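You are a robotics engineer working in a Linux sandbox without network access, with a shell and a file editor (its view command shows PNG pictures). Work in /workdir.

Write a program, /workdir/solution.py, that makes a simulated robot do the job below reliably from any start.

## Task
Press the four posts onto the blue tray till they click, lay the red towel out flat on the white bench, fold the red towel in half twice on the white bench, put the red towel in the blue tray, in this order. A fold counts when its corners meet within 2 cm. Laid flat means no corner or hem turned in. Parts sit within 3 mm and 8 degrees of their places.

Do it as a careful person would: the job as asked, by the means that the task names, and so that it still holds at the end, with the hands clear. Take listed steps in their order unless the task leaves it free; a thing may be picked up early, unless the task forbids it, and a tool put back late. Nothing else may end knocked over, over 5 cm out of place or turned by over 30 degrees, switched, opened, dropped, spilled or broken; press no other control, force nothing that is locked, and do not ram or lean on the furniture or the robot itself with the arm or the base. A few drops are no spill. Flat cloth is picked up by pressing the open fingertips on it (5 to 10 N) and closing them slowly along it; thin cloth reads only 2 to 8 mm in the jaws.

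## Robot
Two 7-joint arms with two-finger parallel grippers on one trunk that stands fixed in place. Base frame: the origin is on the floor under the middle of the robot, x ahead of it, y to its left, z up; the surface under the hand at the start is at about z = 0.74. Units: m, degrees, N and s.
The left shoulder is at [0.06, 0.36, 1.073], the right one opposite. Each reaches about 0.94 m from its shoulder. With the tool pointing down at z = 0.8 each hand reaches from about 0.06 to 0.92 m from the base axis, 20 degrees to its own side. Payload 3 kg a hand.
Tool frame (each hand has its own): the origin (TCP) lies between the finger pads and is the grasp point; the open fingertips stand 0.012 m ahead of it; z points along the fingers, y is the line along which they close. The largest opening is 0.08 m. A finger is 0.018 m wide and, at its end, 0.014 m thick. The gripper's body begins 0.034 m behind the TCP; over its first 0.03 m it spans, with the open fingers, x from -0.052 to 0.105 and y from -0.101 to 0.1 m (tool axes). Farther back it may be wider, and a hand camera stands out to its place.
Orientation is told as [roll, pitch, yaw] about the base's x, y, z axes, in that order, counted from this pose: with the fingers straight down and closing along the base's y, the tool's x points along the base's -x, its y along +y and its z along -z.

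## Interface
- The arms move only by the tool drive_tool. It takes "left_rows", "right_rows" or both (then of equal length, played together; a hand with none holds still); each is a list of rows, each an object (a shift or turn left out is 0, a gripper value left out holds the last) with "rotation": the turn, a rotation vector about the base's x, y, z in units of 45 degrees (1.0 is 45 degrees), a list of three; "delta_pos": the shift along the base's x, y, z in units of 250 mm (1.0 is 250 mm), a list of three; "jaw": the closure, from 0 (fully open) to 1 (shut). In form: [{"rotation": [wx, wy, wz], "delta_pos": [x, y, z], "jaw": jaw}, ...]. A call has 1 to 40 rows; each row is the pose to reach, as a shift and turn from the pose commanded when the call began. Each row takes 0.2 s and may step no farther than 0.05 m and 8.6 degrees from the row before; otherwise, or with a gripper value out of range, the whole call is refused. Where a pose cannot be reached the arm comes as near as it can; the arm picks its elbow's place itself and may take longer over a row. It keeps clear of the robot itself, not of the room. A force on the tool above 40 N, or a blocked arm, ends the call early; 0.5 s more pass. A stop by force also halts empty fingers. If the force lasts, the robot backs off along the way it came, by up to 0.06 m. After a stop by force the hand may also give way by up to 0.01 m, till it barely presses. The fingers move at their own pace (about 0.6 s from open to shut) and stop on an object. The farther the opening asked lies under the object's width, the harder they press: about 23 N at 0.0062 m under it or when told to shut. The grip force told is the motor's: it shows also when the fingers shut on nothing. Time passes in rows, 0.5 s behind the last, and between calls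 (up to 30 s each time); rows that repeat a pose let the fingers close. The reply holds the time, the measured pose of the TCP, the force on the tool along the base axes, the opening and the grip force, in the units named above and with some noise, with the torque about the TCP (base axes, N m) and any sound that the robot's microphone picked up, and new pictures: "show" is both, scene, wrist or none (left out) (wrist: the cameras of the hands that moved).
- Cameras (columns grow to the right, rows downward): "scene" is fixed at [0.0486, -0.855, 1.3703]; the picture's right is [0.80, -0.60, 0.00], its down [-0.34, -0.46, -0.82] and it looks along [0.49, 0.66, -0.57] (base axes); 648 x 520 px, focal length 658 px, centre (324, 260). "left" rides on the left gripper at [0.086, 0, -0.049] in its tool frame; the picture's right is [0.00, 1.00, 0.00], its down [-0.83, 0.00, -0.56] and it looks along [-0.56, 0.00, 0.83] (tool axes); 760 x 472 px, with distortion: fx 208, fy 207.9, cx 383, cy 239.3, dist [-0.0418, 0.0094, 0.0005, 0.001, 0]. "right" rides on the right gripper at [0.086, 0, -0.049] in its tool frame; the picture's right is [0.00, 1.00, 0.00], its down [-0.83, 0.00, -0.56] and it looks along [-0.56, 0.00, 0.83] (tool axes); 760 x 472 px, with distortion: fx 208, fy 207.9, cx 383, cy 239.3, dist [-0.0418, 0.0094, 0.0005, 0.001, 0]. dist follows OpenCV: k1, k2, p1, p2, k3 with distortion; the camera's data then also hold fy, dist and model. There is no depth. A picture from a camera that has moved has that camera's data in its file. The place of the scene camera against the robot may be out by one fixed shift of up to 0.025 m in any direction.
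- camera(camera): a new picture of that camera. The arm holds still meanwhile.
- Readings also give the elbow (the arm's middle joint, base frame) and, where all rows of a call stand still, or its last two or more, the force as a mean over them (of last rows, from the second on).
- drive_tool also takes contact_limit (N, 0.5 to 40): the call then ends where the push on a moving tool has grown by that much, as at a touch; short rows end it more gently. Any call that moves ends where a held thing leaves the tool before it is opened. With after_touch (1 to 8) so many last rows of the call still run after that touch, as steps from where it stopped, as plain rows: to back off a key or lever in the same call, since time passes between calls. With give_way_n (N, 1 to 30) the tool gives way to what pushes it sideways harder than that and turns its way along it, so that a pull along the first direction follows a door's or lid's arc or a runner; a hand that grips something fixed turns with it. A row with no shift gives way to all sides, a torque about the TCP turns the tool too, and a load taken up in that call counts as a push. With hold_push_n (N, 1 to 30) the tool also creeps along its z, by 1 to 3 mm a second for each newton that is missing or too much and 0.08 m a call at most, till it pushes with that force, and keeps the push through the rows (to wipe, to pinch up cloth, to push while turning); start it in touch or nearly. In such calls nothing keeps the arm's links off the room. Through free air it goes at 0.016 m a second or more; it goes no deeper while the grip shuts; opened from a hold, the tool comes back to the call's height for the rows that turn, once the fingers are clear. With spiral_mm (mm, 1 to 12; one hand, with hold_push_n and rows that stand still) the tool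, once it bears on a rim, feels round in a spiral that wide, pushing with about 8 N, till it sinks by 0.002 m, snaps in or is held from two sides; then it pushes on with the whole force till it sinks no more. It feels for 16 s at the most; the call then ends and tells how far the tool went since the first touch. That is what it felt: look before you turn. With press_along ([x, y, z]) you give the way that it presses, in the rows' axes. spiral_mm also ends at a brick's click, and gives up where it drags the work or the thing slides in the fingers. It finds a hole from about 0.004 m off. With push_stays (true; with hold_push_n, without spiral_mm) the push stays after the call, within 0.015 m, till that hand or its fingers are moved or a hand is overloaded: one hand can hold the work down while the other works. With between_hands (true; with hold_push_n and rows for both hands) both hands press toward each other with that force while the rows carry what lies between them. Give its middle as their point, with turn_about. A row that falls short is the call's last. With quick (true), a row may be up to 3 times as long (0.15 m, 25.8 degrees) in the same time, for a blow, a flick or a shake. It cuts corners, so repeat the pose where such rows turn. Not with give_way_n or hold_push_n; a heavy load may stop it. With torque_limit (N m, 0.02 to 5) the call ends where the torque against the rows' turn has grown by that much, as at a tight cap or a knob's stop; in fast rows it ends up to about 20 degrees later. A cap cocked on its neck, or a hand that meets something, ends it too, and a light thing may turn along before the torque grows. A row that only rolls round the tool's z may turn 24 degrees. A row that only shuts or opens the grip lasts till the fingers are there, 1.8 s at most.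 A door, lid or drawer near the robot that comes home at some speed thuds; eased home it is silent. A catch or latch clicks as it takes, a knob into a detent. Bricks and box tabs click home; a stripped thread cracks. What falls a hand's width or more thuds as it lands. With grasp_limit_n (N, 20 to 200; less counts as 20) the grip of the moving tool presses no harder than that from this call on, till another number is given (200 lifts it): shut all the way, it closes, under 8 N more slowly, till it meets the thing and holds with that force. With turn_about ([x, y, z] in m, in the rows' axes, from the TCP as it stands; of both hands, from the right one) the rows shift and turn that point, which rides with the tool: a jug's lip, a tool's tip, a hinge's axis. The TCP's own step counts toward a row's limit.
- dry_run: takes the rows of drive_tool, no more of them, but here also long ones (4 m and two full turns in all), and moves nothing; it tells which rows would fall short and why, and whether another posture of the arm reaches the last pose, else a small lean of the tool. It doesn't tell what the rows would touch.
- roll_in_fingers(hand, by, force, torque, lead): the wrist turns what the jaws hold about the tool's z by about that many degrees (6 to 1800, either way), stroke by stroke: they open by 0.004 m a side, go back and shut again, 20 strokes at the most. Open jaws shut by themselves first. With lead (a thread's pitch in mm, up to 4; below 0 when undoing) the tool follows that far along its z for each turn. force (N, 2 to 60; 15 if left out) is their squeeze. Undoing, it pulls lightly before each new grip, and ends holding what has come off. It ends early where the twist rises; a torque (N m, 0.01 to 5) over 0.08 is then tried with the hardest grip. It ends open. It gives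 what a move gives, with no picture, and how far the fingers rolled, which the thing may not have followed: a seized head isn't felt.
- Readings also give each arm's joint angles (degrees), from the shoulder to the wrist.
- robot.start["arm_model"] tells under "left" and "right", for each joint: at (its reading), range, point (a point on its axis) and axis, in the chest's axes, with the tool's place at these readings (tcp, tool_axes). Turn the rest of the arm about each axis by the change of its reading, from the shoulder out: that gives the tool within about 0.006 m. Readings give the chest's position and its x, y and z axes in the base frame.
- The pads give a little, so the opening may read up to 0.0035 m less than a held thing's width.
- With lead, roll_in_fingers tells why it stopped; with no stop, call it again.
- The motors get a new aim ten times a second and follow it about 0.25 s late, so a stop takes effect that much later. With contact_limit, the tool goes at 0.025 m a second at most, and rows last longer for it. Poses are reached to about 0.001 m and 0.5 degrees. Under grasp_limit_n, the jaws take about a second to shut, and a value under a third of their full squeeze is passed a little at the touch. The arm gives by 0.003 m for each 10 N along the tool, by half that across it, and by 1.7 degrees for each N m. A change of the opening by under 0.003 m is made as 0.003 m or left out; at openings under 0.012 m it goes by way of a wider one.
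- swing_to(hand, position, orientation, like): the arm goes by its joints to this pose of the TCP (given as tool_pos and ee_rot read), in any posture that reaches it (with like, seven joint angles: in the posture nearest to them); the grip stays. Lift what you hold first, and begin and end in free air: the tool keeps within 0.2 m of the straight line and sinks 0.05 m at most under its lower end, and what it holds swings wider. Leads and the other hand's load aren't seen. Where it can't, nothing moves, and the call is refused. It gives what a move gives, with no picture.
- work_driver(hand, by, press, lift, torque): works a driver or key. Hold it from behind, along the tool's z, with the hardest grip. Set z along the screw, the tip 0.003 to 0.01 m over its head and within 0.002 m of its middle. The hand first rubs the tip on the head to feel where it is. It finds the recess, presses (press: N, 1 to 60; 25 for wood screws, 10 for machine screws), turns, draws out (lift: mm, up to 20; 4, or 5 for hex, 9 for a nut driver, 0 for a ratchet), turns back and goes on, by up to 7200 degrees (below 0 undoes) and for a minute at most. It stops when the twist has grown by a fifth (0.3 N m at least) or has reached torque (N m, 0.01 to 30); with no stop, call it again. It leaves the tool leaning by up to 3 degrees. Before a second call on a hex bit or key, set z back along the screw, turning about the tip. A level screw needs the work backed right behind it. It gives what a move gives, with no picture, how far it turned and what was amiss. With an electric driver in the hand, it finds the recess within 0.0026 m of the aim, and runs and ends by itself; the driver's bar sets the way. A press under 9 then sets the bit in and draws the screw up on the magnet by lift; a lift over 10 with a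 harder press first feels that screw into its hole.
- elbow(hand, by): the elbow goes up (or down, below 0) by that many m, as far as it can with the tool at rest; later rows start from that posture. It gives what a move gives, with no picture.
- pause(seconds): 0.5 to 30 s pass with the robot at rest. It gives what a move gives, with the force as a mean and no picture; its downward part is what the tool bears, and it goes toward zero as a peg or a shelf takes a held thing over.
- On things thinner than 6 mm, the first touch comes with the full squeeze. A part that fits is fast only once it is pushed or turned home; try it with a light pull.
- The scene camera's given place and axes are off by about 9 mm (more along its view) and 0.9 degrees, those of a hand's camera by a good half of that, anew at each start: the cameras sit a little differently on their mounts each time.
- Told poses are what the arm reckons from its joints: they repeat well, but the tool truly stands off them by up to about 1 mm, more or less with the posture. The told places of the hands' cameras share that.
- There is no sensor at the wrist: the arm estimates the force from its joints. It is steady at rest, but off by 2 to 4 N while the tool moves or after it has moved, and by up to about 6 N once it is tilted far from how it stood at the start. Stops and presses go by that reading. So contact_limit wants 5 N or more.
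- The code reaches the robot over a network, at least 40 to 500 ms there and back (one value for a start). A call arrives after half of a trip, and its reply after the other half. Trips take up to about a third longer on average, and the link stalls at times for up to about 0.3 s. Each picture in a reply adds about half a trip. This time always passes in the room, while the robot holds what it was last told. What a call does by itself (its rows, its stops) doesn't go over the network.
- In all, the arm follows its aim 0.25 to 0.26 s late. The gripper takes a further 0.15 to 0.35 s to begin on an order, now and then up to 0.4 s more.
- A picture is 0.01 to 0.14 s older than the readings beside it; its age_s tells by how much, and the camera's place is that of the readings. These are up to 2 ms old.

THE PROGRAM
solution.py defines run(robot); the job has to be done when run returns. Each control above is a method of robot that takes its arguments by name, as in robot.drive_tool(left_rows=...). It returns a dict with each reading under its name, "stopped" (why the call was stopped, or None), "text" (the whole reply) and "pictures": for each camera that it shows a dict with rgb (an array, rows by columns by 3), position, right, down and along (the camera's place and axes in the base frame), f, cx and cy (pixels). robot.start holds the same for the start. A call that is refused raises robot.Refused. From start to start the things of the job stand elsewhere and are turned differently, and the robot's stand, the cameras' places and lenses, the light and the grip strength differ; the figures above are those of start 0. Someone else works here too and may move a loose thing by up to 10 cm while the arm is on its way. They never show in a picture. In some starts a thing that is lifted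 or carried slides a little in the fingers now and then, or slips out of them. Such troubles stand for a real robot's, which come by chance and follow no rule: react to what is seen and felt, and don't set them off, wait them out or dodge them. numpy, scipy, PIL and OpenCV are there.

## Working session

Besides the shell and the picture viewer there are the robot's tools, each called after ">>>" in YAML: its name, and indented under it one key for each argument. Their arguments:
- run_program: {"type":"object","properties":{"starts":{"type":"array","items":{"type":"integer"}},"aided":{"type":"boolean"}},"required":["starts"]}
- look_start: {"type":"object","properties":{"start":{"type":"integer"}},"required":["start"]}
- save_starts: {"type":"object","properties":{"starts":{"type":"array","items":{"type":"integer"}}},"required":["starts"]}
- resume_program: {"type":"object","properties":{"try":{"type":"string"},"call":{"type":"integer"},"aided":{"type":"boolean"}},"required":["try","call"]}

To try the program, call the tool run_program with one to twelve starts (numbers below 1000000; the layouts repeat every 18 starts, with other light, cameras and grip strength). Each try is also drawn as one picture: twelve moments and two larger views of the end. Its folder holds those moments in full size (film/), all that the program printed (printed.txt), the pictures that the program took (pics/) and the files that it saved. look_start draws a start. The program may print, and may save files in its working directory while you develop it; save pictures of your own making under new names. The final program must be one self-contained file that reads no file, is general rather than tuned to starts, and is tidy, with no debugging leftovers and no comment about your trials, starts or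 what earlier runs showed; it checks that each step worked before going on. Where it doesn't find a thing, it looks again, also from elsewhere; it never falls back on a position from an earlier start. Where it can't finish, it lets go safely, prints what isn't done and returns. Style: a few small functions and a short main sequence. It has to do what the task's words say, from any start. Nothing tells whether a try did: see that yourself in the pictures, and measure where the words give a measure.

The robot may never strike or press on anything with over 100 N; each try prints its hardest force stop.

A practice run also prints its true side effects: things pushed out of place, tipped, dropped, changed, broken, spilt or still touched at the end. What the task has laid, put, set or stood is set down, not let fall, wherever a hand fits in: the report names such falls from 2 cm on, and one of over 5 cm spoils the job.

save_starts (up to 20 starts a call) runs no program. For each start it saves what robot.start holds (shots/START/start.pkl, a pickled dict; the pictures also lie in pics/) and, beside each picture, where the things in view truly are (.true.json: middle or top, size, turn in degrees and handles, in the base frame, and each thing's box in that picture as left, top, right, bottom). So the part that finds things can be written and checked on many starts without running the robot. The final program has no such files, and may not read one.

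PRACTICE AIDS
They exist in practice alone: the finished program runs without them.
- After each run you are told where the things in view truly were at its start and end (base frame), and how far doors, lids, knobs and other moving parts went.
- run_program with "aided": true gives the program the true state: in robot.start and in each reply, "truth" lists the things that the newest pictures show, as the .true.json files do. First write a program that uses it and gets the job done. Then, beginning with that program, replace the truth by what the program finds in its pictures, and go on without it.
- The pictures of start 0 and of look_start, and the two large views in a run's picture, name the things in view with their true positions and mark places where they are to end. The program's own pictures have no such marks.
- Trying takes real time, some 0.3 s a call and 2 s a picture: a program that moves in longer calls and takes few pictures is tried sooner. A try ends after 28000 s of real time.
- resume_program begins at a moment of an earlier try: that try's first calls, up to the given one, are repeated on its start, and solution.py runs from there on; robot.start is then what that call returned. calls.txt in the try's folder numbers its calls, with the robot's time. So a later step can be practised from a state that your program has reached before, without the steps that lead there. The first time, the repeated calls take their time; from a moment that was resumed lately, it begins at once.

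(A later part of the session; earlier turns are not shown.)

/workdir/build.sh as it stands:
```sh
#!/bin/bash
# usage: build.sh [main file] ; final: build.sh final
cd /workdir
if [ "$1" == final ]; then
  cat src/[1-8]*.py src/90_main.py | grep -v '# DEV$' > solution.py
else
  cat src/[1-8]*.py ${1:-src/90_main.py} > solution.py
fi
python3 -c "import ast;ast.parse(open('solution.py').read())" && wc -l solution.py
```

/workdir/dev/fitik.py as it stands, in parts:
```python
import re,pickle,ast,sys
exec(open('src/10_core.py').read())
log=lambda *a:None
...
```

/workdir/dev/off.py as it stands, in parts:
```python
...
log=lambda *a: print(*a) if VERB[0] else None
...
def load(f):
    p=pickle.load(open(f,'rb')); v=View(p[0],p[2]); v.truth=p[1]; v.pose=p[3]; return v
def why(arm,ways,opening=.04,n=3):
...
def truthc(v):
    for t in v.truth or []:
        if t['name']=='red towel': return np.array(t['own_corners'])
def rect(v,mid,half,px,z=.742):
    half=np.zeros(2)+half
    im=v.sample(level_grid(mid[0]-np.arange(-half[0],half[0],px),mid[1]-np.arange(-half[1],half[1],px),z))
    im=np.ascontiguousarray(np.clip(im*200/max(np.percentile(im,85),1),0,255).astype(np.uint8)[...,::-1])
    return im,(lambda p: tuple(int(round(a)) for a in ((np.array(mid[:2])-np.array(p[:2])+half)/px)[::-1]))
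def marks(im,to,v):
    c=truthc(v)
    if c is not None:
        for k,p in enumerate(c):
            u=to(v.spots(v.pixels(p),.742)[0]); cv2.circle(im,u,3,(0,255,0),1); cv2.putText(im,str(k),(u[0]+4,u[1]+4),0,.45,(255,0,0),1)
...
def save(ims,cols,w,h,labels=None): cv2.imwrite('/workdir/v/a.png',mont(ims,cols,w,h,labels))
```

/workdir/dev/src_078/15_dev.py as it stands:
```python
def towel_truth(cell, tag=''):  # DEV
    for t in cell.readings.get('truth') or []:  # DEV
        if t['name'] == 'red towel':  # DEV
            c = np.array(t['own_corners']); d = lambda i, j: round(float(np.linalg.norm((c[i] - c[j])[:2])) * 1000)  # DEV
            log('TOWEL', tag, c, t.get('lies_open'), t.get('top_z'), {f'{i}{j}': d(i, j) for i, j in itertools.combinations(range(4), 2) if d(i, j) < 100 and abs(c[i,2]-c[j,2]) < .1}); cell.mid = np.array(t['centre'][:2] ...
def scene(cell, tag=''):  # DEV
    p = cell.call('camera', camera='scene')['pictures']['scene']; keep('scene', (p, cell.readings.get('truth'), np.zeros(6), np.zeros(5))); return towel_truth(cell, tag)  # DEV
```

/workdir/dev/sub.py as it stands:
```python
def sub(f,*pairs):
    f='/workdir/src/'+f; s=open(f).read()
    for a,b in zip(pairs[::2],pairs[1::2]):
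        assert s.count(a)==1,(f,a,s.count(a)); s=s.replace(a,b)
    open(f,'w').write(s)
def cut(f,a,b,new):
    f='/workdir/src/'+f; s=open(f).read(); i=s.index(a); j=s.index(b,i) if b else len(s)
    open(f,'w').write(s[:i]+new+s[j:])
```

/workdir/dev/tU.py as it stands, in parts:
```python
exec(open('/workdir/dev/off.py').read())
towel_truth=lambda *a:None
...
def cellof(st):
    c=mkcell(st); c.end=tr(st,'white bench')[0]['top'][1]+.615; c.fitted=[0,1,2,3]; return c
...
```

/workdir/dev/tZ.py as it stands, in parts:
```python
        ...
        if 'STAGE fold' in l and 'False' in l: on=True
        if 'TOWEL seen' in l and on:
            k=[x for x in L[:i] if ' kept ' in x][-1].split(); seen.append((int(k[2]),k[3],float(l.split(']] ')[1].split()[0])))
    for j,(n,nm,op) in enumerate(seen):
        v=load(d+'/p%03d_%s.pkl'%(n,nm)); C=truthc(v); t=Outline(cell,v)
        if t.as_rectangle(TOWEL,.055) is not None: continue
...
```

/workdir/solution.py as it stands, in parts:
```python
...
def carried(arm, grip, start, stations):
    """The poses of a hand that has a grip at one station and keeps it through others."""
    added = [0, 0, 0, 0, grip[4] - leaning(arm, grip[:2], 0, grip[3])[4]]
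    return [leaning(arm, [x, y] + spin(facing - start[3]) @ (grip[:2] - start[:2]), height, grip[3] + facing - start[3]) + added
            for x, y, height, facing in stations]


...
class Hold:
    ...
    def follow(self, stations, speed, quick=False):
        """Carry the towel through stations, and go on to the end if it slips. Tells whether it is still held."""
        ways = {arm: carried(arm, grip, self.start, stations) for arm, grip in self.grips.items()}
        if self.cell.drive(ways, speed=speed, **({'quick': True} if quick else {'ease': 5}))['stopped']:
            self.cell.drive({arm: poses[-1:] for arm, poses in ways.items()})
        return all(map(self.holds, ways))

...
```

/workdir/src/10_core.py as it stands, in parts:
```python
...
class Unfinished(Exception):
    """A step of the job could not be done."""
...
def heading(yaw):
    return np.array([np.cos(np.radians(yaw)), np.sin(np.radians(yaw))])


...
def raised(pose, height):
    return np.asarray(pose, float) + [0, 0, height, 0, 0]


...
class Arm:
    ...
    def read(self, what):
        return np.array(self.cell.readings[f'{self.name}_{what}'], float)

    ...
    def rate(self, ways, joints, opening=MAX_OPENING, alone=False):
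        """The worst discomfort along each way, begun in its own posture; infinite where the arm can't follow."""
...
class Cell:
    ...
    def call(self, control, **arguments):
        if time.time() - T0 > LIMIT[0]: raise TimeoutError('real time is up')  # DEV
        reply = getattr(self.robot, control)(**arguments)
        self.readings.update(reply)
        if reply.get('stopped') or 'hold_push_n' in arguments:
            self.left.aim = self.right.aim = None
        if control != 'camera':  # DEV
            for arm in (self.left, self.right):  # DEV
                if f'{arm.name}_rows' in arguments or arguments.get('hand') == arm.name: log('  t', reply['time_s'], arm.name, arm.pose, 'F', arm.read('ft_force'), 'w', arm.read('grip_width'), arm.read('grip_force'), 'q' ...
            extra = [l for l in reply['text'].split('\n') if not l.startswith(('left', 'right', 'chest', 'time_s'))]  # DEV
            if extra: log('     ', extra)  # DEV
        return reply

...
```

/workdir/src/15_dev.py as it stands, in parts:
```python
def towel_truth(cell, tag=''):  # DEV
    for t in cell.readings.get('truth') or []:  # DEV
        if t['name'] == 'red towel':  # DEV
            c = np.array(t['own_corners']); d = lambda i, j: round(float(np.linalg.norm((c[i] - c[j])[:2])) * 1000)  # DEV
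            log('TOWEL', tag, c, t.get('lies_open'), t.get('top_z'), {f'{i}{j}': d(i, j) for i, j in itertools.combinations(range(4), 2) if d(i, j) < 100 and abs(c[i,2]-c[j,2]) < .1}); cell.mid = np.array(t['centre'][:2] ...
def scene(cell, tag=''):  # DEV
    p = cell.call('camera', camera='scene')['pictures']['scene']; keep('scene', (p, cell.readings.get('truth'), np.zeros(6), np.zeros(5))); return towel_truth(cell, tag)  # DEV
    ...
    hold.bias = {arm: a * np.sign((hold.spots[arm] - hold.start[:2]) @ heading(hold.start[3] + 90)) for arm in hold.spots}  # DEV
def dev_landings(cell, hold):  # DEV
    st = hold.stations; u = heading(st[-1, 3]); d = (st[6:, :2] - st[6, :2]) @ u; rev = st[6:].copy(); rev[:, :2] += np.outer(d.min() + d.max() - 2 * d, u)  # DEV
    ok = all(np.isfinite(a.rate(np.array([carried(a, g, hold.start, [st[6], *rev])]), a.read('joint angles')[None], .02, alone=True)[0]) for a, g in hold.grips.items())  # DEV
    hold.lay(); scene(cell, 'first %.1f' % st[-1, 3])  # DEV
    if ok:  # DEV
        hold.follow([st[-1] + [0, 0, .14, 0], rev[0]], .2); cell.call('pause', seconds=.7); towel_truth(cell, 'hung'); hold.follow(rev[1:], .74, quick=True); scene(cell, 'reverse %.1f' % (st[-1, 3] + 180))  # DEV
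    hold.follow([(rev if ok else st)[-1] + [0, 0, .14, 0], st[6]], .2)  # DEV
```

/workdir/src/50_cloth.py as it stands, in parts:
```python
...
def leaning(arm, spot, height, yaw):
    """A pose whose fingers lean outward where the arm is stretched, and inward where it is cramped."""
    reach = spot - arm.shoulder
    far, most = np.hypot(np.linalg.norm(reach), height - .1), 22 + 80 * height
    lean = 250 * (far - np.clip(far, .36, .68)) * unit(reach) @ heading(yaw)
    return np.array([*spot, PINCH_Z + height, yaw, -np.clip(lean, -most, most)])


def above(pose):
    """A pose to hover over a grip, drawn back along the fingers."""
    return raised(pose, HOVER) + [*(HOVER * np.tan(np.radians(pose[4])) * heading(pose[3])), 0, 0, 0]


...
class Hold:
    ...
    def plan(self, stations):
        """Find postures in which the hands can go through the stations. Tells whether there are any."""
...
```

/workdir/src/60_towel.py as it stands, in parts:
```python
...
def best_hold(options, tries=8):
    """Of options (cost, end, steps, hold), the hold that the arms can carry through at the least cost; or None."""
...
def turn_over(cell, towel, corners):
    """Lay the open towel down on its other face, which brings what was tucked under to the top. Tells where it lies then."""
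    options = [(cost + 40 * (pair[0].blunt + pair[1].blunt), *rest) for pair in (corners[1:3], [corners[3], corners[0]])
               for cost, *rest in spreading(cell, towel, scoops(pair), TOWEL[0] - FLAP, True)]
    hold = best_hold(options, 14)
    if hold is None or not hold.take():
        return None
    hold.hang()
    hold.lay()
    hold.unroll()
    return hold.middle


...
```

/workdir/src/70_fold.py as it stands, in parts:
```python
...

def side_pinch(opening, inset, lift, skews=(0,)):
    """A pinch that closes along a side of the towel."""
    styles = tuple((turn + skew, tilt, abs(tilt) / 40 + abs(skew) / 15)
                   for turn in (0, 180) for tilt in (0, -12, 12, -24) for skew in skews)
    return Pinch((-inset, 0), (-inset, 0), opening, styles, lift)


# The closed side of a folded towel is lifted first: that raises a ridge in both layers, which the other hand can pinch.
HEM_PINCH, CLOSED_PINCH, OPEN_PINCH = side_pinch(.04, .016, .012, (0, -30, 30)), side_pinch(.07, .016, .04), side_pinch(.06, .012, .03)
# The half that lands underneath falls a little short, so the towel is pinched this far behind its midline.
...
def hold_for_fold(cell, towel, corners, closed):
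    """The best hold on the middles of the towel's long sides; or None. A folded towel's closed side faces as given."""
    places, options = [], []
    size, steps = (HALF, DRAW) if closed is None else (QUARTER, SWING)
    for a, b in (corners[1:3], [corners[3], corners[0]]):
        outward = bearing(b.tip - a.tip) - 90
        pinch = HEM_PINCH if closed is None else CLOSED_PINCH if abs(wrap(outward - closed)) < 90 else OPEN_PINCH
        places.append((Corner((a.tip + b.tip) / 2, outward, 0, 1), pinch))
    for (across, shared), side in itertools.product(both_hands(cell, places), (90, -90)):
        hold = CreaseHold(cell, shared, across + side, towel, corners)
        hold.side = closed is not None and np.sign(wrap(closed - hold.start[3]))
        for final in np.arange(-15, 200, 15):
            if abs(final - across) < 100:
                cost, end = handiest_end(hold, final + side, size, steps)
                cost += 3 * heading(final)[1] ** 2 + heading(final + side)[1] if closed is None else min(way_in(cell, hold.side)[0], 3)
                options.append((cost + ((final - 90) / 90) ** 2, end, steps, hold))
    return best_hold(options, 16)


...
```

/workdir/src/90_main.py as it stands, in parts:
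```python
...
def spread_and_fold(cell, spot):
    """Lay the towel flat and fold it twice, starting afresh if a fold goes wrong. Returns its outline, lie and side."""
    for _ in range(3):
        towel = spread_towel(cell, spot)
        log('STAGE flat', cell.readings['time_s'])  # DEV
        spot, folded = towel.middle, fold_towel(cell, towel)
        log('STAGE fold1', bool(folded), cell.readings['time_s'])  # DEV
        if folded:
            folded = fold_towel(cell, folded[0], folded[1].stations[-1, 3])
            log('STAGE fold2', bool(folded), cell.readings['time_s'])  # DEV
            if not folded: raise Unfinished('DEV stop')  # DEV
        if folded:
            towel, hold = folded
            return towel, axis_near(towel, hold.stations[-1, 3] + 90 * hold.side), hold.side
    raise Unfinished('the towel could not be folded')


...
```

```bash
cd /workdir; cat > dev/tV.py <<'E'
exec(open('/workdir/dev/tU.py').read().split("if __name__")[0])
c=cellof(2); a=c.right; print(a.shoulder)
for x in (.285,.315,.36):
  for y in (.33,.36,.39,.42,.45):
    s='%.3f %.2f '%(x,y)
    for skew in (0,30,45,60):
        ways=[]
        for turn in (0,180):
            for tilt in (0,-12,12,-24):
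                g=leaning(a,np.array([x,y]),0,180+turn+skew)+[0,0,0,0,tilt]; ways.append([above(g),g,raised(g,.04)])
        p=a.plan(ways,swing=False,alone=True,opening=.04,count=1); s+=' | %d: %s'%(skew,'%.1f %s'%(p[0][0],p[0][2][1,3:].round()) if p else '-')
    print(s)
g=leaning(a,np.array([.315,.42]),0,45)+[0,0,0,0,-12]; why(a,[[above(g),g]])
g=leaning(a,np.array([.315,.42]),0,225)+[0,0,0,0,12]; why(a,[[above(g),g]])
E
python3 dev/tV.py
```

```text
[ 0.06 -0.36]
0.285 0.33  | 0: 0.9 [180. -20.] | 30: 2.0 [210. -14.] | 45: 2.3 [225.  -0.] | 60: 2.8 [240.   1.]
0.285 0.36  | 0: 1.8 [180. -18.] | 30: - | 45: - | 60: -
0.285 0.39  | 0: - | 30: - | 45: - | 60: -
0.285 0.42  | 0: - | 30: - | 45: - | 60: -
0.285 0.45  | 0: - | 30: - | 45: - | 60: -
0.315 0.33  | 0: 0.1 [180. -19.] | 30: 1.2 [210. -12.] | 45: 1.4 [225.   2.] | 60: 1.2 [420. -15.]
0.315 0.36  | 0: 1.2 [180. -16.] | 30: 2.4 [210.  -7.] | 45: 2.0 [225.   8.] | 60: 1.6 [240.  10.]
0.315 0.39  | 0: - | 30: - | 45: - | 60: 2.6 [240.  10.]
0.315 0.42  | 0: - | 30: - | 45: - | 60: 2.9 [420. -22.]
0.315 0.45  | 0: - | 30: - | 45: - | 60: -
0.360 0.33  | 0: 0.1 [360.   4.] | 30: 0.3 [210.  16.] | 45: 0.0 [405. -18.] | 60: 0.1 [420.  -8.]
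0.360 0.36  | 0: 1.1 [180.  -2.] | 30: 1.1 [390. -21.] | 45: 0.4 [405. -22.] | 60: 0.3 [240.  22.]
0.360 0.39  | 0: - | 30: 1.8 [210.  22.] | 45: 0.8 [225.  22.] | 60: 0.4 [240.  22.]
0.360 0.42  | 0: - | 30: - | 45: 2.1 [225.  22.] | 60: 1.1 [240.  34.]
0.360 0.45  | 0: - | 30: - | 45: - | 60: 1.8 [240.  34.]
right alive 0
   dies (0, 5, [0.26, 0.37, 0.87, 45.0, -34.0], [104.0, 48.0, -32.0, 99.0, 6.0, 11.0, 36.0], 'gap 18 -0.044')
   dies (0, 5, [0.26, 0.37, 0.87, 45.0, -34.0], [53.0, 46.0, 26.0, 92.0, -74.0, 31.0, 84.0], 'gap 18 -0.044')
   dies (0, 5, [0.26, 0.37, 0.87, 45.0, -34.0], [109.0, 51.0, -37.0, 98.0, 22.0, 12.0, 25.0], 'gap 24 -0.063')
right alive 0
   dies (0, 5, [0.26, 0.37, 0.87, 225.0, 34.0], [92.0, 44.0, -20.0, 98.0, -24.0, 13.0, -122.0], 'gap 19 -0.044')
   dies (0, 5, [0.26, 0.37, 0.87, 225.0, 34.0], [49.0, 48.0, 32.0, 92.0, -79.0, 34.0, -95.0], 'gap 19 -0.044')
   dies (0, 5, [0.26, 0.37, 0.87, 225.0, 34.0], [101.0, 47.0, -29.0, 99.0, -1.0, 11.0, -138.0], 'gap 19 -0.044')
```

```bash
cd /workdir; cat > /tmp/e.py <<'E'
exec(open('/workdir/dev/sub.py').read())
sub('70_fold.py','''def side_pinch(opening, inset, lift, skews=(0,)):''','def side_pinch(opening, inset, lift):','''    styles = tuple((turn + skew, tilt, abs(tilt) / 40 + abs(skew) / 15)
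                   for turn in (0, 180) for tilt in (0, -12, 12, -24) for skew in skews)
''','''    styles = tuple((turn, tilt, abs(tilt) / 40) for turn in (0, 180) for tilt in (0, -12, 12, -24))
''',', (0, -30, 30))',')','3 * heading(final)[1] ** 2 + heading','7 * heading(final)[1] ** 2 + heading','abs(final - across) < 100','abs(final - across) < 70','best_hold(options, 16)','best_hold(options, 14)')
E
python3 /tmp/e.py; ./build.sh; (python3 dev/tU.py 0 1 3 4 5 6 7 8 > /tmp/a.txt 2>&1 &) ; timeout 550 python3 dev/tU.py 9 10 11 12 13 14 15 16 17 > /tmp/b.txt 2>&1; while pgrep -f tU.py >/dev/null; do sleep 2; done; cat /tmp/a.txt /tmp/b.txt
```

```text
1687 solution.py
 0 flat (0.30 0.58)   75 c1.5 t1| F from   74 to   90 (0.22 0.62) c2.6 t20| F from  179 to  165 (0.24 0.44) c0.7 t1| side -1 way 0.0/0.0 slide 0.14 turn 169
 1 flat (0.22 0.50)   90 c1.7 t1| F from   90 to   90 (0.22 0.44) c0.9 t6| F from    0 to    0 (0.22 0.37) c0.4 t1| side 1 way 0.0/0.0 slide 0.09 turn -147
 3 flat (0.28 0.56)   75 c2.1 t1| F from   74 to   75 (0.24 0.44) c2.4 t11| F from  165 to  165 (0.28 0.41) c0.2 t1| side -1 way 0.0/0.0 slide 0.17 turn 172
 4 flat (0.22 0.53)   90 c1.7 t2| F from   89 to   90 (0.22 0.43) c1.7 t1| F from  179 to  165 (0.24 0.41) c0.2 t1| side -1 way 1.0/1.0 slide 0.15 turn 157
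 5 flat (0.28 0.55)   75 c0.9 t1| F from   75 to   75 (0.25 0.43) c2.4 t10| F from  165 to  180 (0.30 0.37) c0.2 t1| side -1 way 0.0/0.0 slide 0.07 turn 130
 6 flat (0.28 0.55)   75 c0.3 t1| F from   74 to   75 (0.25 0.46) c3.2 t10| F from  -15 to  -15 (0.27 0.44) c0.1 t1| side 1 way 1.2/2.9 slide 0.11 turn -152
 7 flat (0.20 0.46)   90 c1.9 t1| F from  -90 to  -30 (0.24 0.44) c3.1 t7| SLID (0.22 0.35) -90.0 F from    0 to    0 (0.13 0.35) c0.1 t2| side -1 way 0.0/0.0 slide 0.13 turn -32
 8 flat (0.22 0.49)   90 c2.7 t2| F from  -90 to  -60 (0.25 0.41) c2.9 t11| F from   30 to    0 (0.22 0.37) c0.2 t1| side -1 way 0.0/0.0 slide 0.07 turn -31
 9 flat (0.28 0.59)   75 c1.0 t1| F from   74 to   75 (0.25 0.58) c1.7 t26| F from  -15 to    0 (0.24 0.46) c0.2 t1| side 1 way 1.0/7.0 slide 0.15 turn -171
10 flat (0.22 0.53)   90 c2.5 t1| F from  -90 to  -75 (0.24 0.46) c2.1 t8| F from  195 to  180 (0.15 0.46) c0.3 t1| side 1 way 0.7/5.4 slide 0.23 turn 19
11 flat (0.22 0.52)   90 c1.8 t1| F from  -90 to  -60 (0.25 0.44) c2.2 t7| F from   30 to    0 (0.17 0.40) c0.1 t1| side -1 way 1.1/1.0 slide 0.15 turn -32
12 flat (0.22 0.50)   90 c2.3 t1| F from   90 to   90 (0.22 0.46) c1.3 t5| F from    0 to    0 (0.22 0.37) c0.4 t1| side 1 way 0.0/0.0 slide 0.07 turn -136
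13 flat (0.28 0.59)   75 c1.0 t1| F from   74 to   75 (0.25 0.50) c2.2 t18| F from  -15 to    0 (0.30 0.40) c0.2 t1| side 1 way 0.3/0.7 slide 0.10 turn -159
14 flat (0.20 0.49)   90 c2.8 t1| F from  -90 to  -30 (0.24 0.47) c1.8 t4| SLID (0.22 0.53) -90.0 F from  180 to  180 (0.15 0.41) c0.2 t34| side 1 way 1.0/1.2 slide 0.08 turn 32
15 flat (0.20 0.55)   90 c1.9 t1| F from  -90 to  -75 (0.24 0.50) c2.2 t9| F from   15 to    0 (0.17 0.46) c0.1 t1| side -1 way 0.4/2.7 slide 0.21 turn -8
16 flat (0.22 0.56)   90 c1.7 t1| F from  -90 to  -75 (0.24 0.46) c1.7 t10| F from   15 to    0 (0.22 0.46) c0.1 t1| side -1 way 1.0/3.2 slide 0.13 turn -12
17 flat (0.28 0.50)   75 c0.3 t1| F from   74 to   90 (0.22 0.53) c2.9 t25| F from  179 to  180 (0.24 0.37) c0.2 t1| side -1 way 0.0/0.0 slide 0.07 turn 136
```

```bash
cd /workdir; cat > /tmp/e.py <<'E'
exec(open('/workdir/dev/sub.py').read())
cut('15_dev.py','def dev_landings',None,'''def dev_landings(cell, hold):  # DEV
    st = hold.stations[6:]; u = heading(st[-1, 3]); d = (st[:, :2] - st[0, :2]) @ u; rev = st.copy(); rev[:, :2] += np.outer(d.min() + d.max() - 2 * d, u)  # DEV
    ok = all(np.isfinite(a.rate(np.array([carried(a, g, hold.start, [st[0], *rev])]), a.read('joint angles')[None], .02, alone=True)[0]) for a, g in hold.grips.items())  # DEV
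    up = np.outer([.012] * 5 + [.01, .005, 0, 0], [0, 0, 1, 0]); last = None  # DEV
    for name, way, turn in [('first', st, 0), ('reverse', rev, 180), ('high', st + up, 0), ('highrev', rev + up, 180)]:  # DEV
        if turn and not ok: continue  # DEV
        hold.follow([way[0]] if last is None else [last + [0, 0, .14, 0], way[0]], .2); cell.call('pause', seconds=1); towel_truth(cell, 'hung'); hold.follow(way[1:], .74, quick=True); scene(cell, '%s %.1f' % (name, st[-1, 3] + turn)); last = way[-1]  # DEV
    hold.follow([last + [0, 0, .14, 0], st[0]], .2)  # DEV
''')
sub('90_main.py',"            if not folded: raise Unfinished('DEV stop')  # DEV\n","")
sub('10_core.py','[3000]','[2700]')
sub('10_core.py',"if not l.startswith(('left', 'right', 'chest', 'time_s'))","if not l.startswith(('left', 'right', 'chest', 'time_s', 'stops so'))")
E
python3 /tmp/e.py; ./build.sh; cp -r src dev/src_080; python3 -m pyflakes solution.py 2>/dev/null | head
```

```text
1687 solution.py
```

>>> run_program:
  starts: [0,3,4,5,6,7,8,9,10,12,14,16]
  aided: true

```text
start 0: the program ran to its end; ended at 797 s after 317 calls; force stops 5, the hardest at 40 N; side effects: none; picture: runs/080_start0/film.png
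truly, at the start (base frame, m): blue tray middle [0.511, -0.421, 0.755], turned -81.0 degrees; yellow post middle [0.457, -0.068, 0.75], turned -92.0 degrees; yellow post middle [0.501, -0.177, 0.75], turned 47.0 degrees; yellow post middle [0.424, -0.186, 0.75], turned 113.0 degrees; yellow post middle [0.339, -0.104, 0.75], turned 32.0 degrees; red towel middle [0.508, 0.036, 0.758], its own corners [[0.378, -0.022, 0.741], [0.45, 0.011, 0.741], [0.53, -0.005, 0.776], [0.538, 0.159, 0.741]], 22% lying open; white bench top [0.593, 0.02, 0.74], turned 90.0 degrees; towel tray top [0.511, -0.421, 0.745], turned -81.0 degrees; leaflet middle [0.819, -0.322, 0.873], turned -88.0 degrees
truly, at the end (base frame, m): blue tray middle [0.514, -0.419, 0.755], turned -81.0 degrees; yellow post middle [0.647, -0.281, 0.784], turned 109.0 degrees; yellow post middle [0.684, -0.506, 0.784], turned 131.0 degrees; yellow post middle [0.344, -0.331, 0.784], turned 69.0 degrees; yellow post middle [0.38, -0.556, 0.784], turned 61.0 degrees; red towel middle [0.62, 0.109, 0.742], its own corners [[0.842, 0.249, 0.767], [0.627, 0.416, 0.746], [0.342, -0.012, 0.742], [0.608, -0.177, 0.759]], 89% lying open; white bench top [0.593, 0.02, 0.74], turned 90.0 degrees; towel tray top [0.514, -0.419, 0.745], turned -81.0 degrees; red flush cap middle [0.395, -0.77, 0.748], turned -90.0 degrees; blue jet middle [0.465, -0.78, 0.749], turned -90.0 degrees; blue jet middle [0.525, -0.78, 0.749], turned -90.0 degrees
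FAILED
FAILED

start 3: the program ran to its end; ended at 859 s after 408 calls; force stops 3, the hardest at 40 N; side effects: drying towel is still touched; picture: runs/080_start3/film.png
truly, at the start (base frame, m): blue tray middle [0.475, -0.282, 0.755], turned 102.0 degrees; yellow post middle [0.449, -0.039, 0.75], turned 166.0 degrees; yellow post middle [0.527, -0.072, 0.75], turned -77.0 degrees; yellow post middle [0.613, -0.063, 0.75], turned -57.0 degrees; yellow post middle [0.508, 0.057, 0.75], turned 66.0 degrees; red towel middle [0.588, 0.222, 0.758], its own corners [[0.455, 0.183, 0.741], [0.529, 0.211, 0.742], [0.582, 0.196, 0.796], [0.636, 0.387, 0.741]], 24% lying open; white bench top [0.593, 0.17, 0.74], turned 90.0 degrees; towel tray top [0.475, -0.282, 0.745], turned 102.0 degrees; leaflet middle [0.783, -0.176, 0.873], turned -89.0 degrees
truly, at the end (base frame, m): blue tray middle [0.477, -0.281, 0.755], turned 102.0 degrees; yellow post middle [0.605, -0.138, 0.784], turned 118.0 degrees; yellow post middle [0.651, -0.361, 0.784], turned 129.0 degrees; yellow post middle [0.303, -0.201, 0.784], turned 88.0 degrees; yellow post middle [0.35, -0.424, 0.784], turned 40.0 degrees; red towel middle [0.443, 0.234, 0.745], its own corners [[0.261, 0.098, 0.741], [0.42, 0.063, 0.742], [0.703, 0.385, 0.75], [0.377, 0.509, 0.741]], 71% lying open; white bench top [0.593, 0.17, 0.74], turned 90.0 degrees; towel tray top [0.477, -0.281, 0.745], turned 102.0 degrees
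FAILED
FAILED
FAILED

start 4: the program ran to its end; ended at 867 s after 349 calls; force stops 1, the hardest at 40 N; side effects: drying towel is still touched; picture: runs/080_start4/film.png
truly, at the start (base frame, m): blue tray middle [0.602, -0.193, 0.755], turned 177.0 degrees; yellow post middle [0.418, -0.226, 0.75], turned -15.0 degrees; yellow post middle [0.594, 0.144, 0.75], turned 41.0 degrees; yellow post middle [0.37, -0.047, 0.75], turned -108.0 degrees; yellow post middle [0.403, -0.162, 0.75], turned -67.0 degrees; red towel middle [0.597, 0.276, 0.759], its own corners [[0.472, 0.2, 0.741], [0.563, 0.257, 0.741], [0.611, 0.254, 0.785], [0.595, 0.44, 0.741]], 24% lying open; white bench top [0.643, 0.22, 0.74], turned 90.0 degrees; towel tray top [0.602, -0.193, 0.745], turned 177.0 degrees; leaflet middle [0.873, -0.108, 0.873], turned -91.0 degrees
truly, at the end (base frame, m): blue tray middle [0.604, -0.19, 0.755], turned 177.0 degrees; yellow post middle [0.725, -0.042, 0.784], turned 129.0 degrees; yellow post middle [0.483, -0.339, 0.784], turned 80.0 degrees; yellow post middle [0.497, -0.031, 0.784], turned 91.0 degrees; yellow post middle [0.711, -0.349, 0.784], turned 118.0 degrees; red towel middle [0.592, 0.329, 0.743], its own corners [[0.49, 0.073, 0.741], [0.695, 0.095, 0.742], [0.659, 0.586, 0.741], [0.477, 0.579, 0.743]], 73% lying open; white bench top [0.643, 0.22, 0.74], turned 90.0 degrees; towel tray top [0.604, -0.19, 0.745], turned 177.0 degrees; leaflet middle [0.873, -0.108, 0.873], turned -91.0 degrees
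FAILED
FAILED
FAILED

start 5: the program ran to its end; ended at 893 s after 382 calls; force stops 0; side effects: drying towel is still touched; picture: runs/080_start5/film.png
truly, at the start (base frame, m): blue tray middle [0.454, -0.268, 0.755], turned 75.0 degrees; yellow post middle [0.294, -0.047, 0.75], turned -87.0 degrees; yellow post middle [0.441, 0.065, 0.75], turned 165.0 degrees; yellow post middle [0.35, -0.025, 0.75], turned 113.0 degrees; yellow post middle [0.556, -0.015, 0.75], turned -32.0 degrees; red towel middle [0.464, 0.183, 0.762], its own corners [[0.369, 0.116, 0.741], [0.396, 0.18, 0.741], [0.481, 0.158, 0.79], [0.476, 0.283, 0.741]], 20% lying open; white bench top [0.593, 0.17, 0.74], turned 90.0 degrees; towel tray top [0.454, -0.268, 0.745], turned 75.0 degrees; leaflet middle [0.812, -0.201, 0.873], turned -89.0 degrees
truly, at the end (base frame, m): blue tray middle [0.455, -0.266, 0.755], turned 74.0 degrees; yellow post middle [0.337, -0.115, 0.784], turned 121.0 degrees; yellow post middle [0.634, -0.198, 0.784], turned -110.0 degrees; yellow post middle [0.276, -0.335, 0.784], turned 11.0 degrees; yellow post middle [0.572, -0.417, 0.784], turned 127.0 degrees; red towel middle [0.59, 0.277, 0.743], its own corners [[0.383, 0.082, 0.741], [0.62, 0.021, 0.741], [0.765, 0.476, 0.742], [0.532, 0.546, 0.753]], 75% lying open; white bench top [0.593, 0.17, 0.74], turned 90.0 degrees; towel tray top [0.455, -0.266, 0.745], turned 74.0 degrees; leaflet middle [0.815, -0.201, 0.873], turned -90.0 degrees
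FAILED
FAILED
FAILED

start 6: the program ran to its end; ended at 774 s after 335 calls; force stops 2, the hardest at 40 N; side effects: drying towel is still touched; picture: runs/080_start6/film.png
truly, at the start (base frame, m): blue tray middle [0.546, -0.253, 0.755], turned 153.0 degrees; yellow post middle [0.686, 0.164, 0.75], turned -24.0 degrees; yellow post middle [0.634, 0.05, 0.75], turned -37.0 degrees; yellow post middle [0.404, 0.163, 0.75], turned -96.0 degrees; yellow post middle [0.508, 0.098, 0.75], turned 49.0 degrees; red towel middle [0.549, 0.25, 0.762], its own corners [[0.43, 0.191, 0.758], [0.498, 0.239, 0.743], [0.566, 0.245, 0.806], [0.544, 0.366, 0.741]], 20% lying open; white bench top [0.643, 0.22, 0.74], turned 90.0 degrees; towel tray top [0.546, -0.253, 0.745], turned 153.0 degrees; leaflet middle [0.862, -0.126, 0.873], turned -93.0 degrees
truly, at the end (base frame, m): blue tray middle [0.547, -0.251, 0.755], turned 153.0 degrees; yellow post middle [0.376, -0.337, 0.784], turned 53.0 degrees; yellow post middle [0.514, -0.062, 0.784], turned 98.0 degrees; yellow post middle [0.718, -0.165, 0.784], turned 118.0 degrees; yellow post middle [0.579, -0.44, 0.784], turned 108.0 degrees; red towel middle [0.303, 0.326, 0.981], its own corners [[0.33, 0.585, 0.843], [0.289, 0.562, 1.107], [0.279, 0.078, 1.109], [0.301, 0.087, 0.81]], 12% lying open; white bench top [0.643, 0.22, 0.74], turned 90.0 degrees; towel tray top [0.547, -0.251, 0.745], turned 153.0 degrees
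FAILED
FAILED
FAILED

start 7: the program ran to its end; ended at 971 s after 357 calls; force stops 4, the hardest at 40 N; side effects: none; picture: runs/080_start7/film.png
truly, at the start (base frame, m): blue tray middle [0.714, -0.243, 0.755], turned -88.0 degrees; yellow post middle [0.682, -0.047, 0.75], turned -106.0 degrees; yellow post middle [0.745, 0.084, 0.75], turned -158.0 degrees; yellow post middle [0.592, -0.014, 0.75], turned 162.0 degrees; yellow post middle [0.584, -0.075, 0.75], turned -32.0 degrees; red towel middle [0.757, 0.221, 0.762], its own corners [[0.61, 0.165, 0.741], [0.713, 0.2, 0.741], [0.78, 0.204, 0.788], [0.797, 0.387, 0.741]], 25% lying open; white bench top [0.793, 0.17, 0.74], turned 90.0 degrees; towel tray top [0.714, -0.243, 0.745], turned -88.0 degrees
truly, at the end (base frame, m): blue tray middle [0.722, -0.24, 0.755], turned -89.0 degrees; yellow post middle [0.565, -0.13, 0.784], turned 139.0 degrees; yellow post middle [0.57, -0.358, 0.784], turned 118.0 degrees; yellow post middle [0.878, -0.351, 0.784], turned -132.0 degrees; yellow post middle [0.873, -0.123, 0.784], turned 159.0 degrees; red towel middle [0.692, 0.24, 0.741], its own corners [[0.886, 0.487, 0.748], [0.544, 0.496, 0.761], [0.501, -0.006, 0.749], [0.849, -0.02, 0.756]], 98% lying open; white bench top [0.793, 0.17, 0.74], turned 90.0 degrees; towel tray top [0.722, -0.24, 0.745], turned -89.0 degrees
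Not done: the towel could not be folded

start 8: the program ran to its end; ended at 779 s after 360 calls; force stops 5, the hardest at 40 N; side effects: drying towel is still touched; picture: runs/080_start8/film.png
truly, at the start (base frame, m): blue tray middle [0.63, -0.268, 0.755], turned -87.0 degrees; yellow post middle [0.567, -0.056, 0.75], turned -40.0 degrees; yellow post middle [0.452, 0.025, 0.75], turned 173.0 degrees; yellow post middle [0.64, -0.088, 0.75], turned -175.0 degrees; yellow post middle [0.62, 0.029, 0.75], turned 61.0 degrees; red towel middle [0.635, 0.197, 0.762], its own corners [[0.561, 0.083, 0.741], [0.584, 0.184, 0.741], [0.635, 0.203, 0.806], [0.564, 0.303, 0.741]], 20% lying open; white bench top [0.693, 0.17, 0.74], turned 90.0 degrees; towel tray top [0.63, -0.268, 0.745], turned -87.0 degrees; leaflet middle [0.919, -0.168, 0.873], turned -91.0 degrees
truly, at the end (base frame, m): blue tray middle [0.633, -0.268, 0.755], turned -87.0 degrees; yellow post middle [0.486, -0.391, 0.784], turned 60.0 degrees; yellow post middle [0.78, -0.146, 0.784], turned -125.0 degrees; yellow post middle [0.793, -0.373, 0.784], turned 141.0 degrees; yellow post middle [0.473, -0.163, 0.784], turned 109.0 degrees; red towel middle [0.604, 0.216, 0.742], its own corners [[0.432, 0.474, 0.741], [0.699, 0.446, 0.741], [0.706, -0.024, 0.758], [0.44, -0.042, 0.741]], 87% lying open; white bench top [0.693, 0.17, 0.74], turned 90.0 degrees; towel tray top [0.633, -0.268, 0.745], turned -87.0 degrees; leaflet middle [0.919, -0.168, 0.873], turned -91.0 degrees
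FAILED
FAILED
FAILED

start 9: the program ran to its end; ended at 706 s after 343 calls; force stops 5, the hardest at 40 N; side effects: none; picture: runs/080_start9/film.png
truly, at the start (base frame, m): blue tray middle [0.524, -0.426, 0.755], turned 154.0 degrees; yellow post middle [0.703, -0.035, 0.75], turned 23.0 degrees; yellow post middle [0.597, -0.113, 0.75], turned 113.0 degrees; yellow post middle [0.515, -0.147, 0.75], turned 94.0 degrees; yellow post middle [0.499, -0.052, 0.75], turned 57.0 degrees; red towel middle [0.589, 0.123, 0.763], its own corners [[0.5, 0.012, 0.741], [0.553, 0.105, 0.741], [0.609, 0.097, 0.798], [0.517, 0.259, 0.741]], 22% lying open; white bench top [0.643, 0.02, 0.74], turned 90.0 degrees; towel tray top [0.524, -0.426, 0.745], turned 154.0 degrees
truly, at the end (base frame, m): blue tray middle [0.526, -0.424, 0.755], turned 154.0 degrees; yellow post middle [0.356, -0.513, 0.784], turned 39.0 degrees; yellow post middle [0.695, -0.335, 0.784], turned 144.0 degrees; yellow post middle [0.562, -0.612, 0.784], turned 55.0 degrees; yellow post middle [0.49, -0.236, 0.784], turned 127.0 degrees; red towel middle [0.536, -0.437, 0.756], its own corners [[0.639, -0.349, 0.747], [0.633, -0.357, 0.746], [0.637, -0.325, 0.75], [0.644, -0.357, 0.752]], 23% lying open; white bench top [0.643, 0.02, 0.74], turned 90.0 degrees; towel tray top [0.526, -0.424, 0.745], turned 154.0 degrees; red flush cap middle [0.445, -0.77, 0.748], turned -90.0 degrees; blue jet middle [0.515, -0.78, 0.749], turned -90.0 degrees

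start 10: the program ran to its end; ended at 824 s after 291 calls; force stops 2, the hardest at 40 N; side effects: drying towel is still touched; picture: runs/080_start10/film.png
truly, at the start (base frame, m): blue tray middle [0.635, -0.325, 0.755], turned -120.0 degrees; yellow post middle [0.82, 0.027, 0.75], turned 130.0 degrees; yellow post middle [0.695, -0.085, 0.75], turned 34.0 degrees; yellow post middle [0.535, -0.028, 0.75], turned 62.0 degrees; yellow post middle [0.686, -0.01, 0.75], turned -70.0 degrees; red towel middle [0.656, 0.204, 0.761], its own corners [[0.557, 0.113, 0.741], [0.626, 0.17, 0.742], [0.712, 0.145, 0.753], [0.641, 0.353, 0.741]], 20% lying open; white bench top [0.743, 0.12, 0.74], turned 90.0 degrees; towel tray top [0.635, -0.325, 0.745], turned -120.0 degrees
truly, at the end (base frame, m): blue tray middle [0.638, -0.323, 0.755], turned -120.0 degrees; yellow post middle [0.563, -0.146, 0.784], turned 111.0 degrees; yellow post middle [0.829, -0.302, 0.784], turned 164.0 degrees; yellow post middle [0.714, -0.499, 0.784], turned 90.0 degrees; red towel middle [0.527, 0.453, 0.734], its own corners [[0.394, 0.469, 0.571], [0.379, 0.472, 0.71], [0.793, 0.503, 0.76], [0.548, 0.52, 0.76]], 29% lying open; white bench top [0.743, 0.12, 0.74], turned 90.0 degrees; leaflet middle [0.965, -0.243, 0.873], turned -89.0 degrees
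FAILED
FAILED
FAILED

start 12: the program ran to its end; ended at 717 s after 275 calls; force stops 5, the hardest at 40 N; side effects: drying towel is still touched; picture: runs/080_start12/film.png
truly, at the start (base frame, m): blue tray middle [0.601, -0.223, 0.755], turned 99.0 degrees; yellow post middle [0.628, 0.1, 0.75], turned -159.0 degrees; yellow post middle [0.579, 0.046, 0.75], turned -14.0 degrees; yellow post middle [0.712, 0.062, 0.75], turned -7.0 degrees; yellow post middle [0.546, -0.012, 0.75], turned 1.0 degrees; red towel middle [0.591, 0.232, 0.76], its own corners [[0.498, 0.132, 0.741], [0.557, 0.194, 0.742], [0.589, 0.224, 0.79], [0.543, 0.314, 0.741]], 20% lying open; white bench top [0.693, 0.17, 0.74], turned 90.0 degrees; towel tray top [0.601, -0.223, 0.745], turned 99.0 degrees; leaflet middle [0.898, -0.166, 0.873], turned -89.0 degrees
truly, at the end (base frame, m): blue tray middle [0.602, -0.219, 0.755], turned 99.0 degrees; yellow post middle [0.432, -0.131, 0.784], turned 99.0 degrees; yellow post middle [0.772, -0.308, 0.784], turned 143.0 degrees; yellow post middle [0.468, -0.356, 0.784], turned 80.0 degrees; yellow post middle [0.737, -0.083, 0.784], turned 142.0 degrees; red towel middle [0.437, 0.223, 0.749], its own corners [[0.632, 0.135, 0.741], [0.399, 0.06, 0.746], [0.596, 0.299, 0.747], [0.393, 0.527, 0.747]], 42% lying open; white bench top [0.693, 0.17, 0.74], turned 90.0 degrees; towel tray top [0.602, -0.219, 0.745], turned 99.0 degrees
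FAILED
FAILED
FAILED

start 14: the program ran to its end; ended at 390 s after 189 calls; force stops 1, the hardest at 40 N; side effects: none; picture: runs/080_start14/film.png
truly, at the start (base frame, m): blue tray middle [0.639, -0.307, 0.755], turned -2.0 degrees; yellow post middle [0.732, -0.09, 0.75], turned 133.0 degrees; yellow post middle [0.466, -0.156, 0.75], turned -123.0 degrees; yellow post middle [0.731, 0.003, 0.75], turned 119.0 degrees; yellow post middle [0.612, 0.017, 0.75], turned 11.0 degrees; red towel middle [0.686, 0.2, 0.761], its own corners [[0.57, 0.097, 0.741], [0.658, 0.143, 0.741], [0.711, 0.193, 0.792], [0.666, 0.348, 0.741]], 23% lying open; white bench top [0.743, 0.12, 0.74], turned 90.0 degrees; towel tray top [0.639, -0.307, 0.745], turned -2.0 degrees; leaflet middle [0.899, -0.174, 0.873], turned -89.0 degrees
truly, at the end (base frame, m): blue tray middle [0.638, -0.309, 0.755], turned -2.0 degrees; yellow post middle [0.529, -0.151, 0.784], turned -31.0 degrees; yellow post middle [0.757, -0.159, 0.784], turned 142.0 degrees; yellow post middle [0.518, -0.459, 0.784], turned -69.0 degrees; yellow post middle [0.746, -0.467, 0.784], turned 126.0 degrees; red towel middle [0.586, 0.477, 0.747], its own corners [[0.884, 0.486, 0.745], [0.597, 0.564, 0.752], [0.4, 0.413, 0.671], [0.396, 0.511, 0.743]], 32% lying open; white bench top [0.743, 0.12, 0.74], turned 90.0 degrees; towel tray top [0.638, -0.309, 0.745], turned -2.0 degrees
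Not done: the towel was not found

start 16: the program ran to its end; ended at 795 s after 347 calls; force stops 3, the hardest at 40 N; side effects: drying towel is still touched; picture: runs/080_start16/film.png
truly, at the start (base frame, m): blue tray middle [0.584, -0.361, 0.755], turned -158.0 degrees; yellow post middle [0.446, 0.048, 0.75], turned -21.0 degrees; yellow post middle [0.573, 0.014, 0.75], turned 138.0 degrees; yellow post middle [0.748, 0.079, 0.75], turned -58.0 degrees; yellow post middle [0.709, -0.011, 0.75], turned -11.0 degrees; red towel middle [0.678, 0.247, 0.762], its own corners [[0.573, 0.178, 0.741], [0.622, 0.208, 0.742], [0.689, 0.227, 0.804], [0.685, 0.401, 0.741]], 23% lying open; white bench top [0.693, 0.17, 0.74], turned 90.0 degrees; towel tray top [0.584, -0.361, 0.745], turned -158.0 degrees; leaflet middle [0.925, -0.126, 0.873], turned -92.0 degrees
truly, at the end (base frame, m): blue tray middle [0.586, -0.359, 0.755], turned -158.0 degrees; yellow post middle [0.633, -0.173, 0.784], turned 14.0 degrees; yellow post middle [0.75, -0.458, 0.784], turned -140.0 degrees; yellow post middle [0.422, -0.26, 0.784], turned 47.0 degrees; yellow post middle [0.539, -0.545, 0.784], turned 95.0 degrees; red towel middle [0.334, 0.211, 0.967], its own corners [[0.337, -0.034, 0.807], [0.316, -0.037, 1.12], [0.322, 0.462, 1.088], [0.341, 0.462, 0.83]], 17% lying open; white bench top [0.693, 0.17, 0.74], turned 90.0 degrees; towel tray top [0.586, -0.359, 0.745], turned -158.0 degrees
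FAILED
FAILED
FAILED
```

```bash
cd /workdir; python3 dev/sm.py 080; for d in runs/080_*; do echo $d; grep -h 'BIAS\|STAGE\|AIM ends\|ASTRAY\|TOWEL \(first\|rev\|high\|laid\)\|Error' $d/log.txt | sed 's/\[\[.*\]\]//' | cut -c1-150; done
```

```text
080_start0 posts@290 .22 .22 .29 .32 .34 .48 .4 .36 .57 .33 .45 miss .59 .88 F4
080_start10 posts@406 .2 .4 .56 .82 .36 .36 .46 .47 .35 .58
080_start12 posts@284 .2 .34 .65 .26 .49 .55 .34 .77 .42 .4
080_start14 posts@252 .23 .31 .34 .46 .55
080_start16 posts@382 .23 .28 .31 .4 .84 .79 .79 .75 .79 miss .81 .76
080_start3 posts@365 .24 miss .41 .59 .89 F4 .9 F4 .94 F3 .94 F2 .85 F4 .84 F4 .84 .33 miss
080_start4 posts@307 .24 miss .42 miss miss .58 .89 F4 .91 F4 miss .85 F4 .84 .83 .78 .72
080_start5 posts@371 .2 miss .33 miss .59 .86 F4 .89 F4 .87 F4 .88 F4 .81 .76 .75
080_start6 posts@312 .2 .31 .33 miss miss .71 miss .8 .84 .81 .81 .81 .76
080_start7 posts@271 .25 .33 miss .34 .44 .59 miss .59 .95 F3 .96 F1 .96 F1 .96 F1 .96 F1 .96 F1 .96 F1 .96 F1 .96 F1 .96 F1 .96 F1 .96 F0 
   flat@1592 [337, 504, 321, 479] z[9, 21, 8, 15] sl sl sl sl sl F1@1858 False 03:488/488 12:503/503 .97 F1 .97 F0 
   flat@1922 [342, 503, 347, 508] z[7, 21, 9, 15] sl sl sl sl sl F1@2171 False 03:508/508 12:504/504 .98 F0 
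   flat@2175 [342, 504, 348, 508] z[8, 21, 9, 16] sl sl sl sl sl F1@2413 False 03:508/508 12:503/503
080_start8 posts@291 .2 .21 miss .37 miss .58 .88 F4 .9 F4 .81 .76 miss .87 miss .81 miss .92
080_start9 posts@350 .22 .44 miss .33 .42 .6 .41 .98 F0 
   flat@1513 [349, 516, 338, 497] z[2, 1, 1, 14] F1@1688 True 03:14/18 12:9/9 
   fold2@2255 True [15, 185, 224, 191, 227, 46] max3d 227 sl sl 
   done@2578 703.1 [10, 24, 9, 32, 11, 32] max3d 32
runs/080_start0
 290 STAGE posts done 169.7
    if time.time() - T0 > LIMIT[0]: raise TimeoutError('real time is up')  # DEV
TimeoutError: real time is up
    if time.time() - T0 > LIMIT[0]: raise TimeoutError('real time is up')  # DEV
TimeoutError: real time is up
runs/080_start10
 406 STAGE posts done 241.8
    if time.time() - T0 > LIMIT[0]: raise TimeoutError('real time is up')  # DEV
TimeoutError: real time is up
    if time.time() - T0 > LIMIT[0]: raise TimeoutError('real time is up')  # DEV
TimeoutError: real time is up
    if time.time() - T0 > LIMIT[0]: raise TimeoutError('real time is up')  # DEV
TimeoutError: real time is up
runs/080_start12
 284 STAGE posts done 160.8
    if time.time() - T0 > LIMIT[0]: raise TimeoutError('real time is up')  # DEV
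TimeoutError: real time is up
    if time.time() - T0 > LIMIT[0]: raise TimeoutError('real time is up')  # DEV
TimeoutError: real time is up
    if time.time() - T0 > LIMIT[0]: raise TimeoutError('real time is up')  # DEV
TimeoutError: real time is up
runs/080_start14
 252 STAGE posts done 138.9
runs/080_start16
 382 STAGE posts done 211.1
    if time.time() - T0 > LIMIT[0]: raise TimeoutError('real time is up')  # DEV
TimeoutError: real time is up
    if time.time() - T0 > LIMIT[0]: raise TimeoutError('real time is up')  # DEV
TimeoutError: real time is up
    if time.time() - T0 > LIMIT[0]: raise TimeoutError('real time is up')  # DEV
TimeoutError: real time is up
runs/080_start3
 365 STAGE posts done 200.2
    if time.time() - T0 > LIMIT[0]: raise TimeoutError('real time is up')  # DEV
TimeoutError: real time is up
    if time.time() - T0 > LIMIT[0]: raise TimeoutError('real time is up')  # DEV
TimeoutError: real time is up
    if time.time() - T0 > LIMIT[0]: raise TimeoutError('real time is up')  # DEV
TimeoutError: real time is up
runs/080_start4
 307 STAGE posts done 180.7
    if time.time() - T0 > LIMIT[0]: raise TimeoutError('real time is up')  # DEV
TimeoutError: real time is up
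    if time.time() - T0 > LIMIT[0]: raise TimeoutError('real time is up')  # DEV
TimeoutError: real time is up
    if time.time() - T0 > LIMIT[0]: raise TimeoutError('real time is up')  # DEV
TimeoutError: real time is up
runs/080_start5
 371 STAGE posts done 213.4
    if time.time() - T0 > LIMIT[0]: raise TimeoutError('real time is up')  # DEV
TimeoutError: real time is up
    if time.time() - T0 > LIMIT[0]: raise TimeoutError('real time is up')  # DEV
TimeoutError: real time is up
    if time.time() - T0 > LIMIT[0]: raise TimeoutError('real time is up')  # DEV
TimeoutError: real time is up
runs/080_start6
 312 STAGE posts done 180.8
    if time.time() - T0 > LIMIT[0]: raise TimeoutError('real time is up')  # DEV
TimeoutError: real time is up
    if time.time() - T0 > LIMIT[0]: raise TimeoutError('real time is up')  # DEV
TimeoutError: real time is up
    if time.time() - T0 > LIMIT[0]: raise TimeoutError('real time is up')  # DEV
TimeoutError: real time is up
runs/080_start7
 271 STAGE posts done 160.5
1592 STAGE flat 591.4
1858 STAGE fold1 False 706.3
1922 STAGE flat 732.5
2171 STAGE fold1 False 849.3
2175 STAGE flat 851.1
2413 STAGE fold1 False 967.0
runs/080_start8
 291 STAGE posts done 156.6
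    if time.time() - T0 > LIMIT[0]: raise TimeoutError('real time is up')  # DEV
TimeoutError: real time is up
    if time.time() - T0 > LIMIT[0]: raise TimeoutError('real time is up')  # DEV
TimeoutError: real time is up
    if time.time() - T0 > LIMIT[0]: raise TimeoutError('real time is up')  # DEV
TimeoutError: real time is up
runs/080_start9
 350 STAGE posts done 194.3
1513 STAGE flat 512.1
1515 BIAS -0.003 -87.3602
1528 AIM ends right [0.0064, 0.0007, 0.0011]
1528 ASTRAY right -0.0015 0.003
1530 AIM ends left [0.0022, 0.0089, 0.002]
1530 ASTRAY left -0.0045 -0.003
1652 TOWEL laid -75.0  0.5 0.764 {'03': 13, '12': 10}
1688 STAGE fold1 True 569.1
1698 AIM ends right [0.004, 0.008, 0.0014]
1698 ASTRAY right -0.0029 0
1700 AIM ends left [0.0035, 0.0099, 0.0005]
1700 ASTRAY left 0.0033 0
1924 TOWEL first 195.0  0.22 0.787 {'01': 75, '23': 72}
2008 TOWEL reverse 375.0  0.23 0.792 {'01': 77, '23': 31}
2089 TOWEL high 195.0  0.22 0.788 {'01': 48, '23': 44}
2145 TOWEL highrev 375.0  0.23 0.793 {'01': 81, '23': 23}
2202 TOWEL laid 195.0  0.22 0.786 {'01': 14, '23': 47}
2255 STAGE fold2 True 642.1
2578 STAGE done 703.1
```

```bash
cd /workdir; cat > dev/ps.py <<'E'
exec(open('/workdir/dev/off.py').read())
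# ps.py run 'start:from' ... : rectified 'seen' states
ims=[];labs=[]; cols=int(sys.argv[2])
for arg in sys.argv[3:]:
    st,a=arg.split(':'); d='/workdir/runs/%s_start%s'%(sys.argv[1],st); L=open(d+'/log.txt').read().split('\n'); seen=[]
    for i,l in enumerate(L):
        if 'TOWEL seen' in l:
            k=[x for x in L[:i] if ' kept ' in x][-1].split(); nxt=[x for x in L[i+1:] if 'TOWEL seen' in x][:1]; j=L.index(nxt[0],i+1) if nxt else len(L)
            H=[x for x in L[i:j] if ' HOLD ' in x and 'None' not in x]
            seen.append((int(k[2]),k[3],l.split(']] ')[1].split()[0],'W' if any('FAULTS' in x and int(x.split()[2])%2==0 for x in L[i:j]) else 'T' if any('FAULTS' in x for x in L[i:j]) else ''))
    for n,nm,op,tag in seen[int(a):int(a)+cols]:
        v=load(d+'/p%03d_%s.pkl'%(n,nm)); C=truthc(v); im,to=rect(v,C[:,:2].mean(0),(.25,.33),.0015); marks(im,to,v); ims.append(im); labs.append(f'{st} p{n} {op} {tag}')
    while len(ims)%cols: ims.append(np.zeros_like(ims[0])); labs.append('')
w=1560//cols; save(ims,cols,w,w*3//4,labs)
E
python3 dev/ps.py 080 5 4:5 5:5 6:5 16:4 8:5
```

```text
(no output)
```

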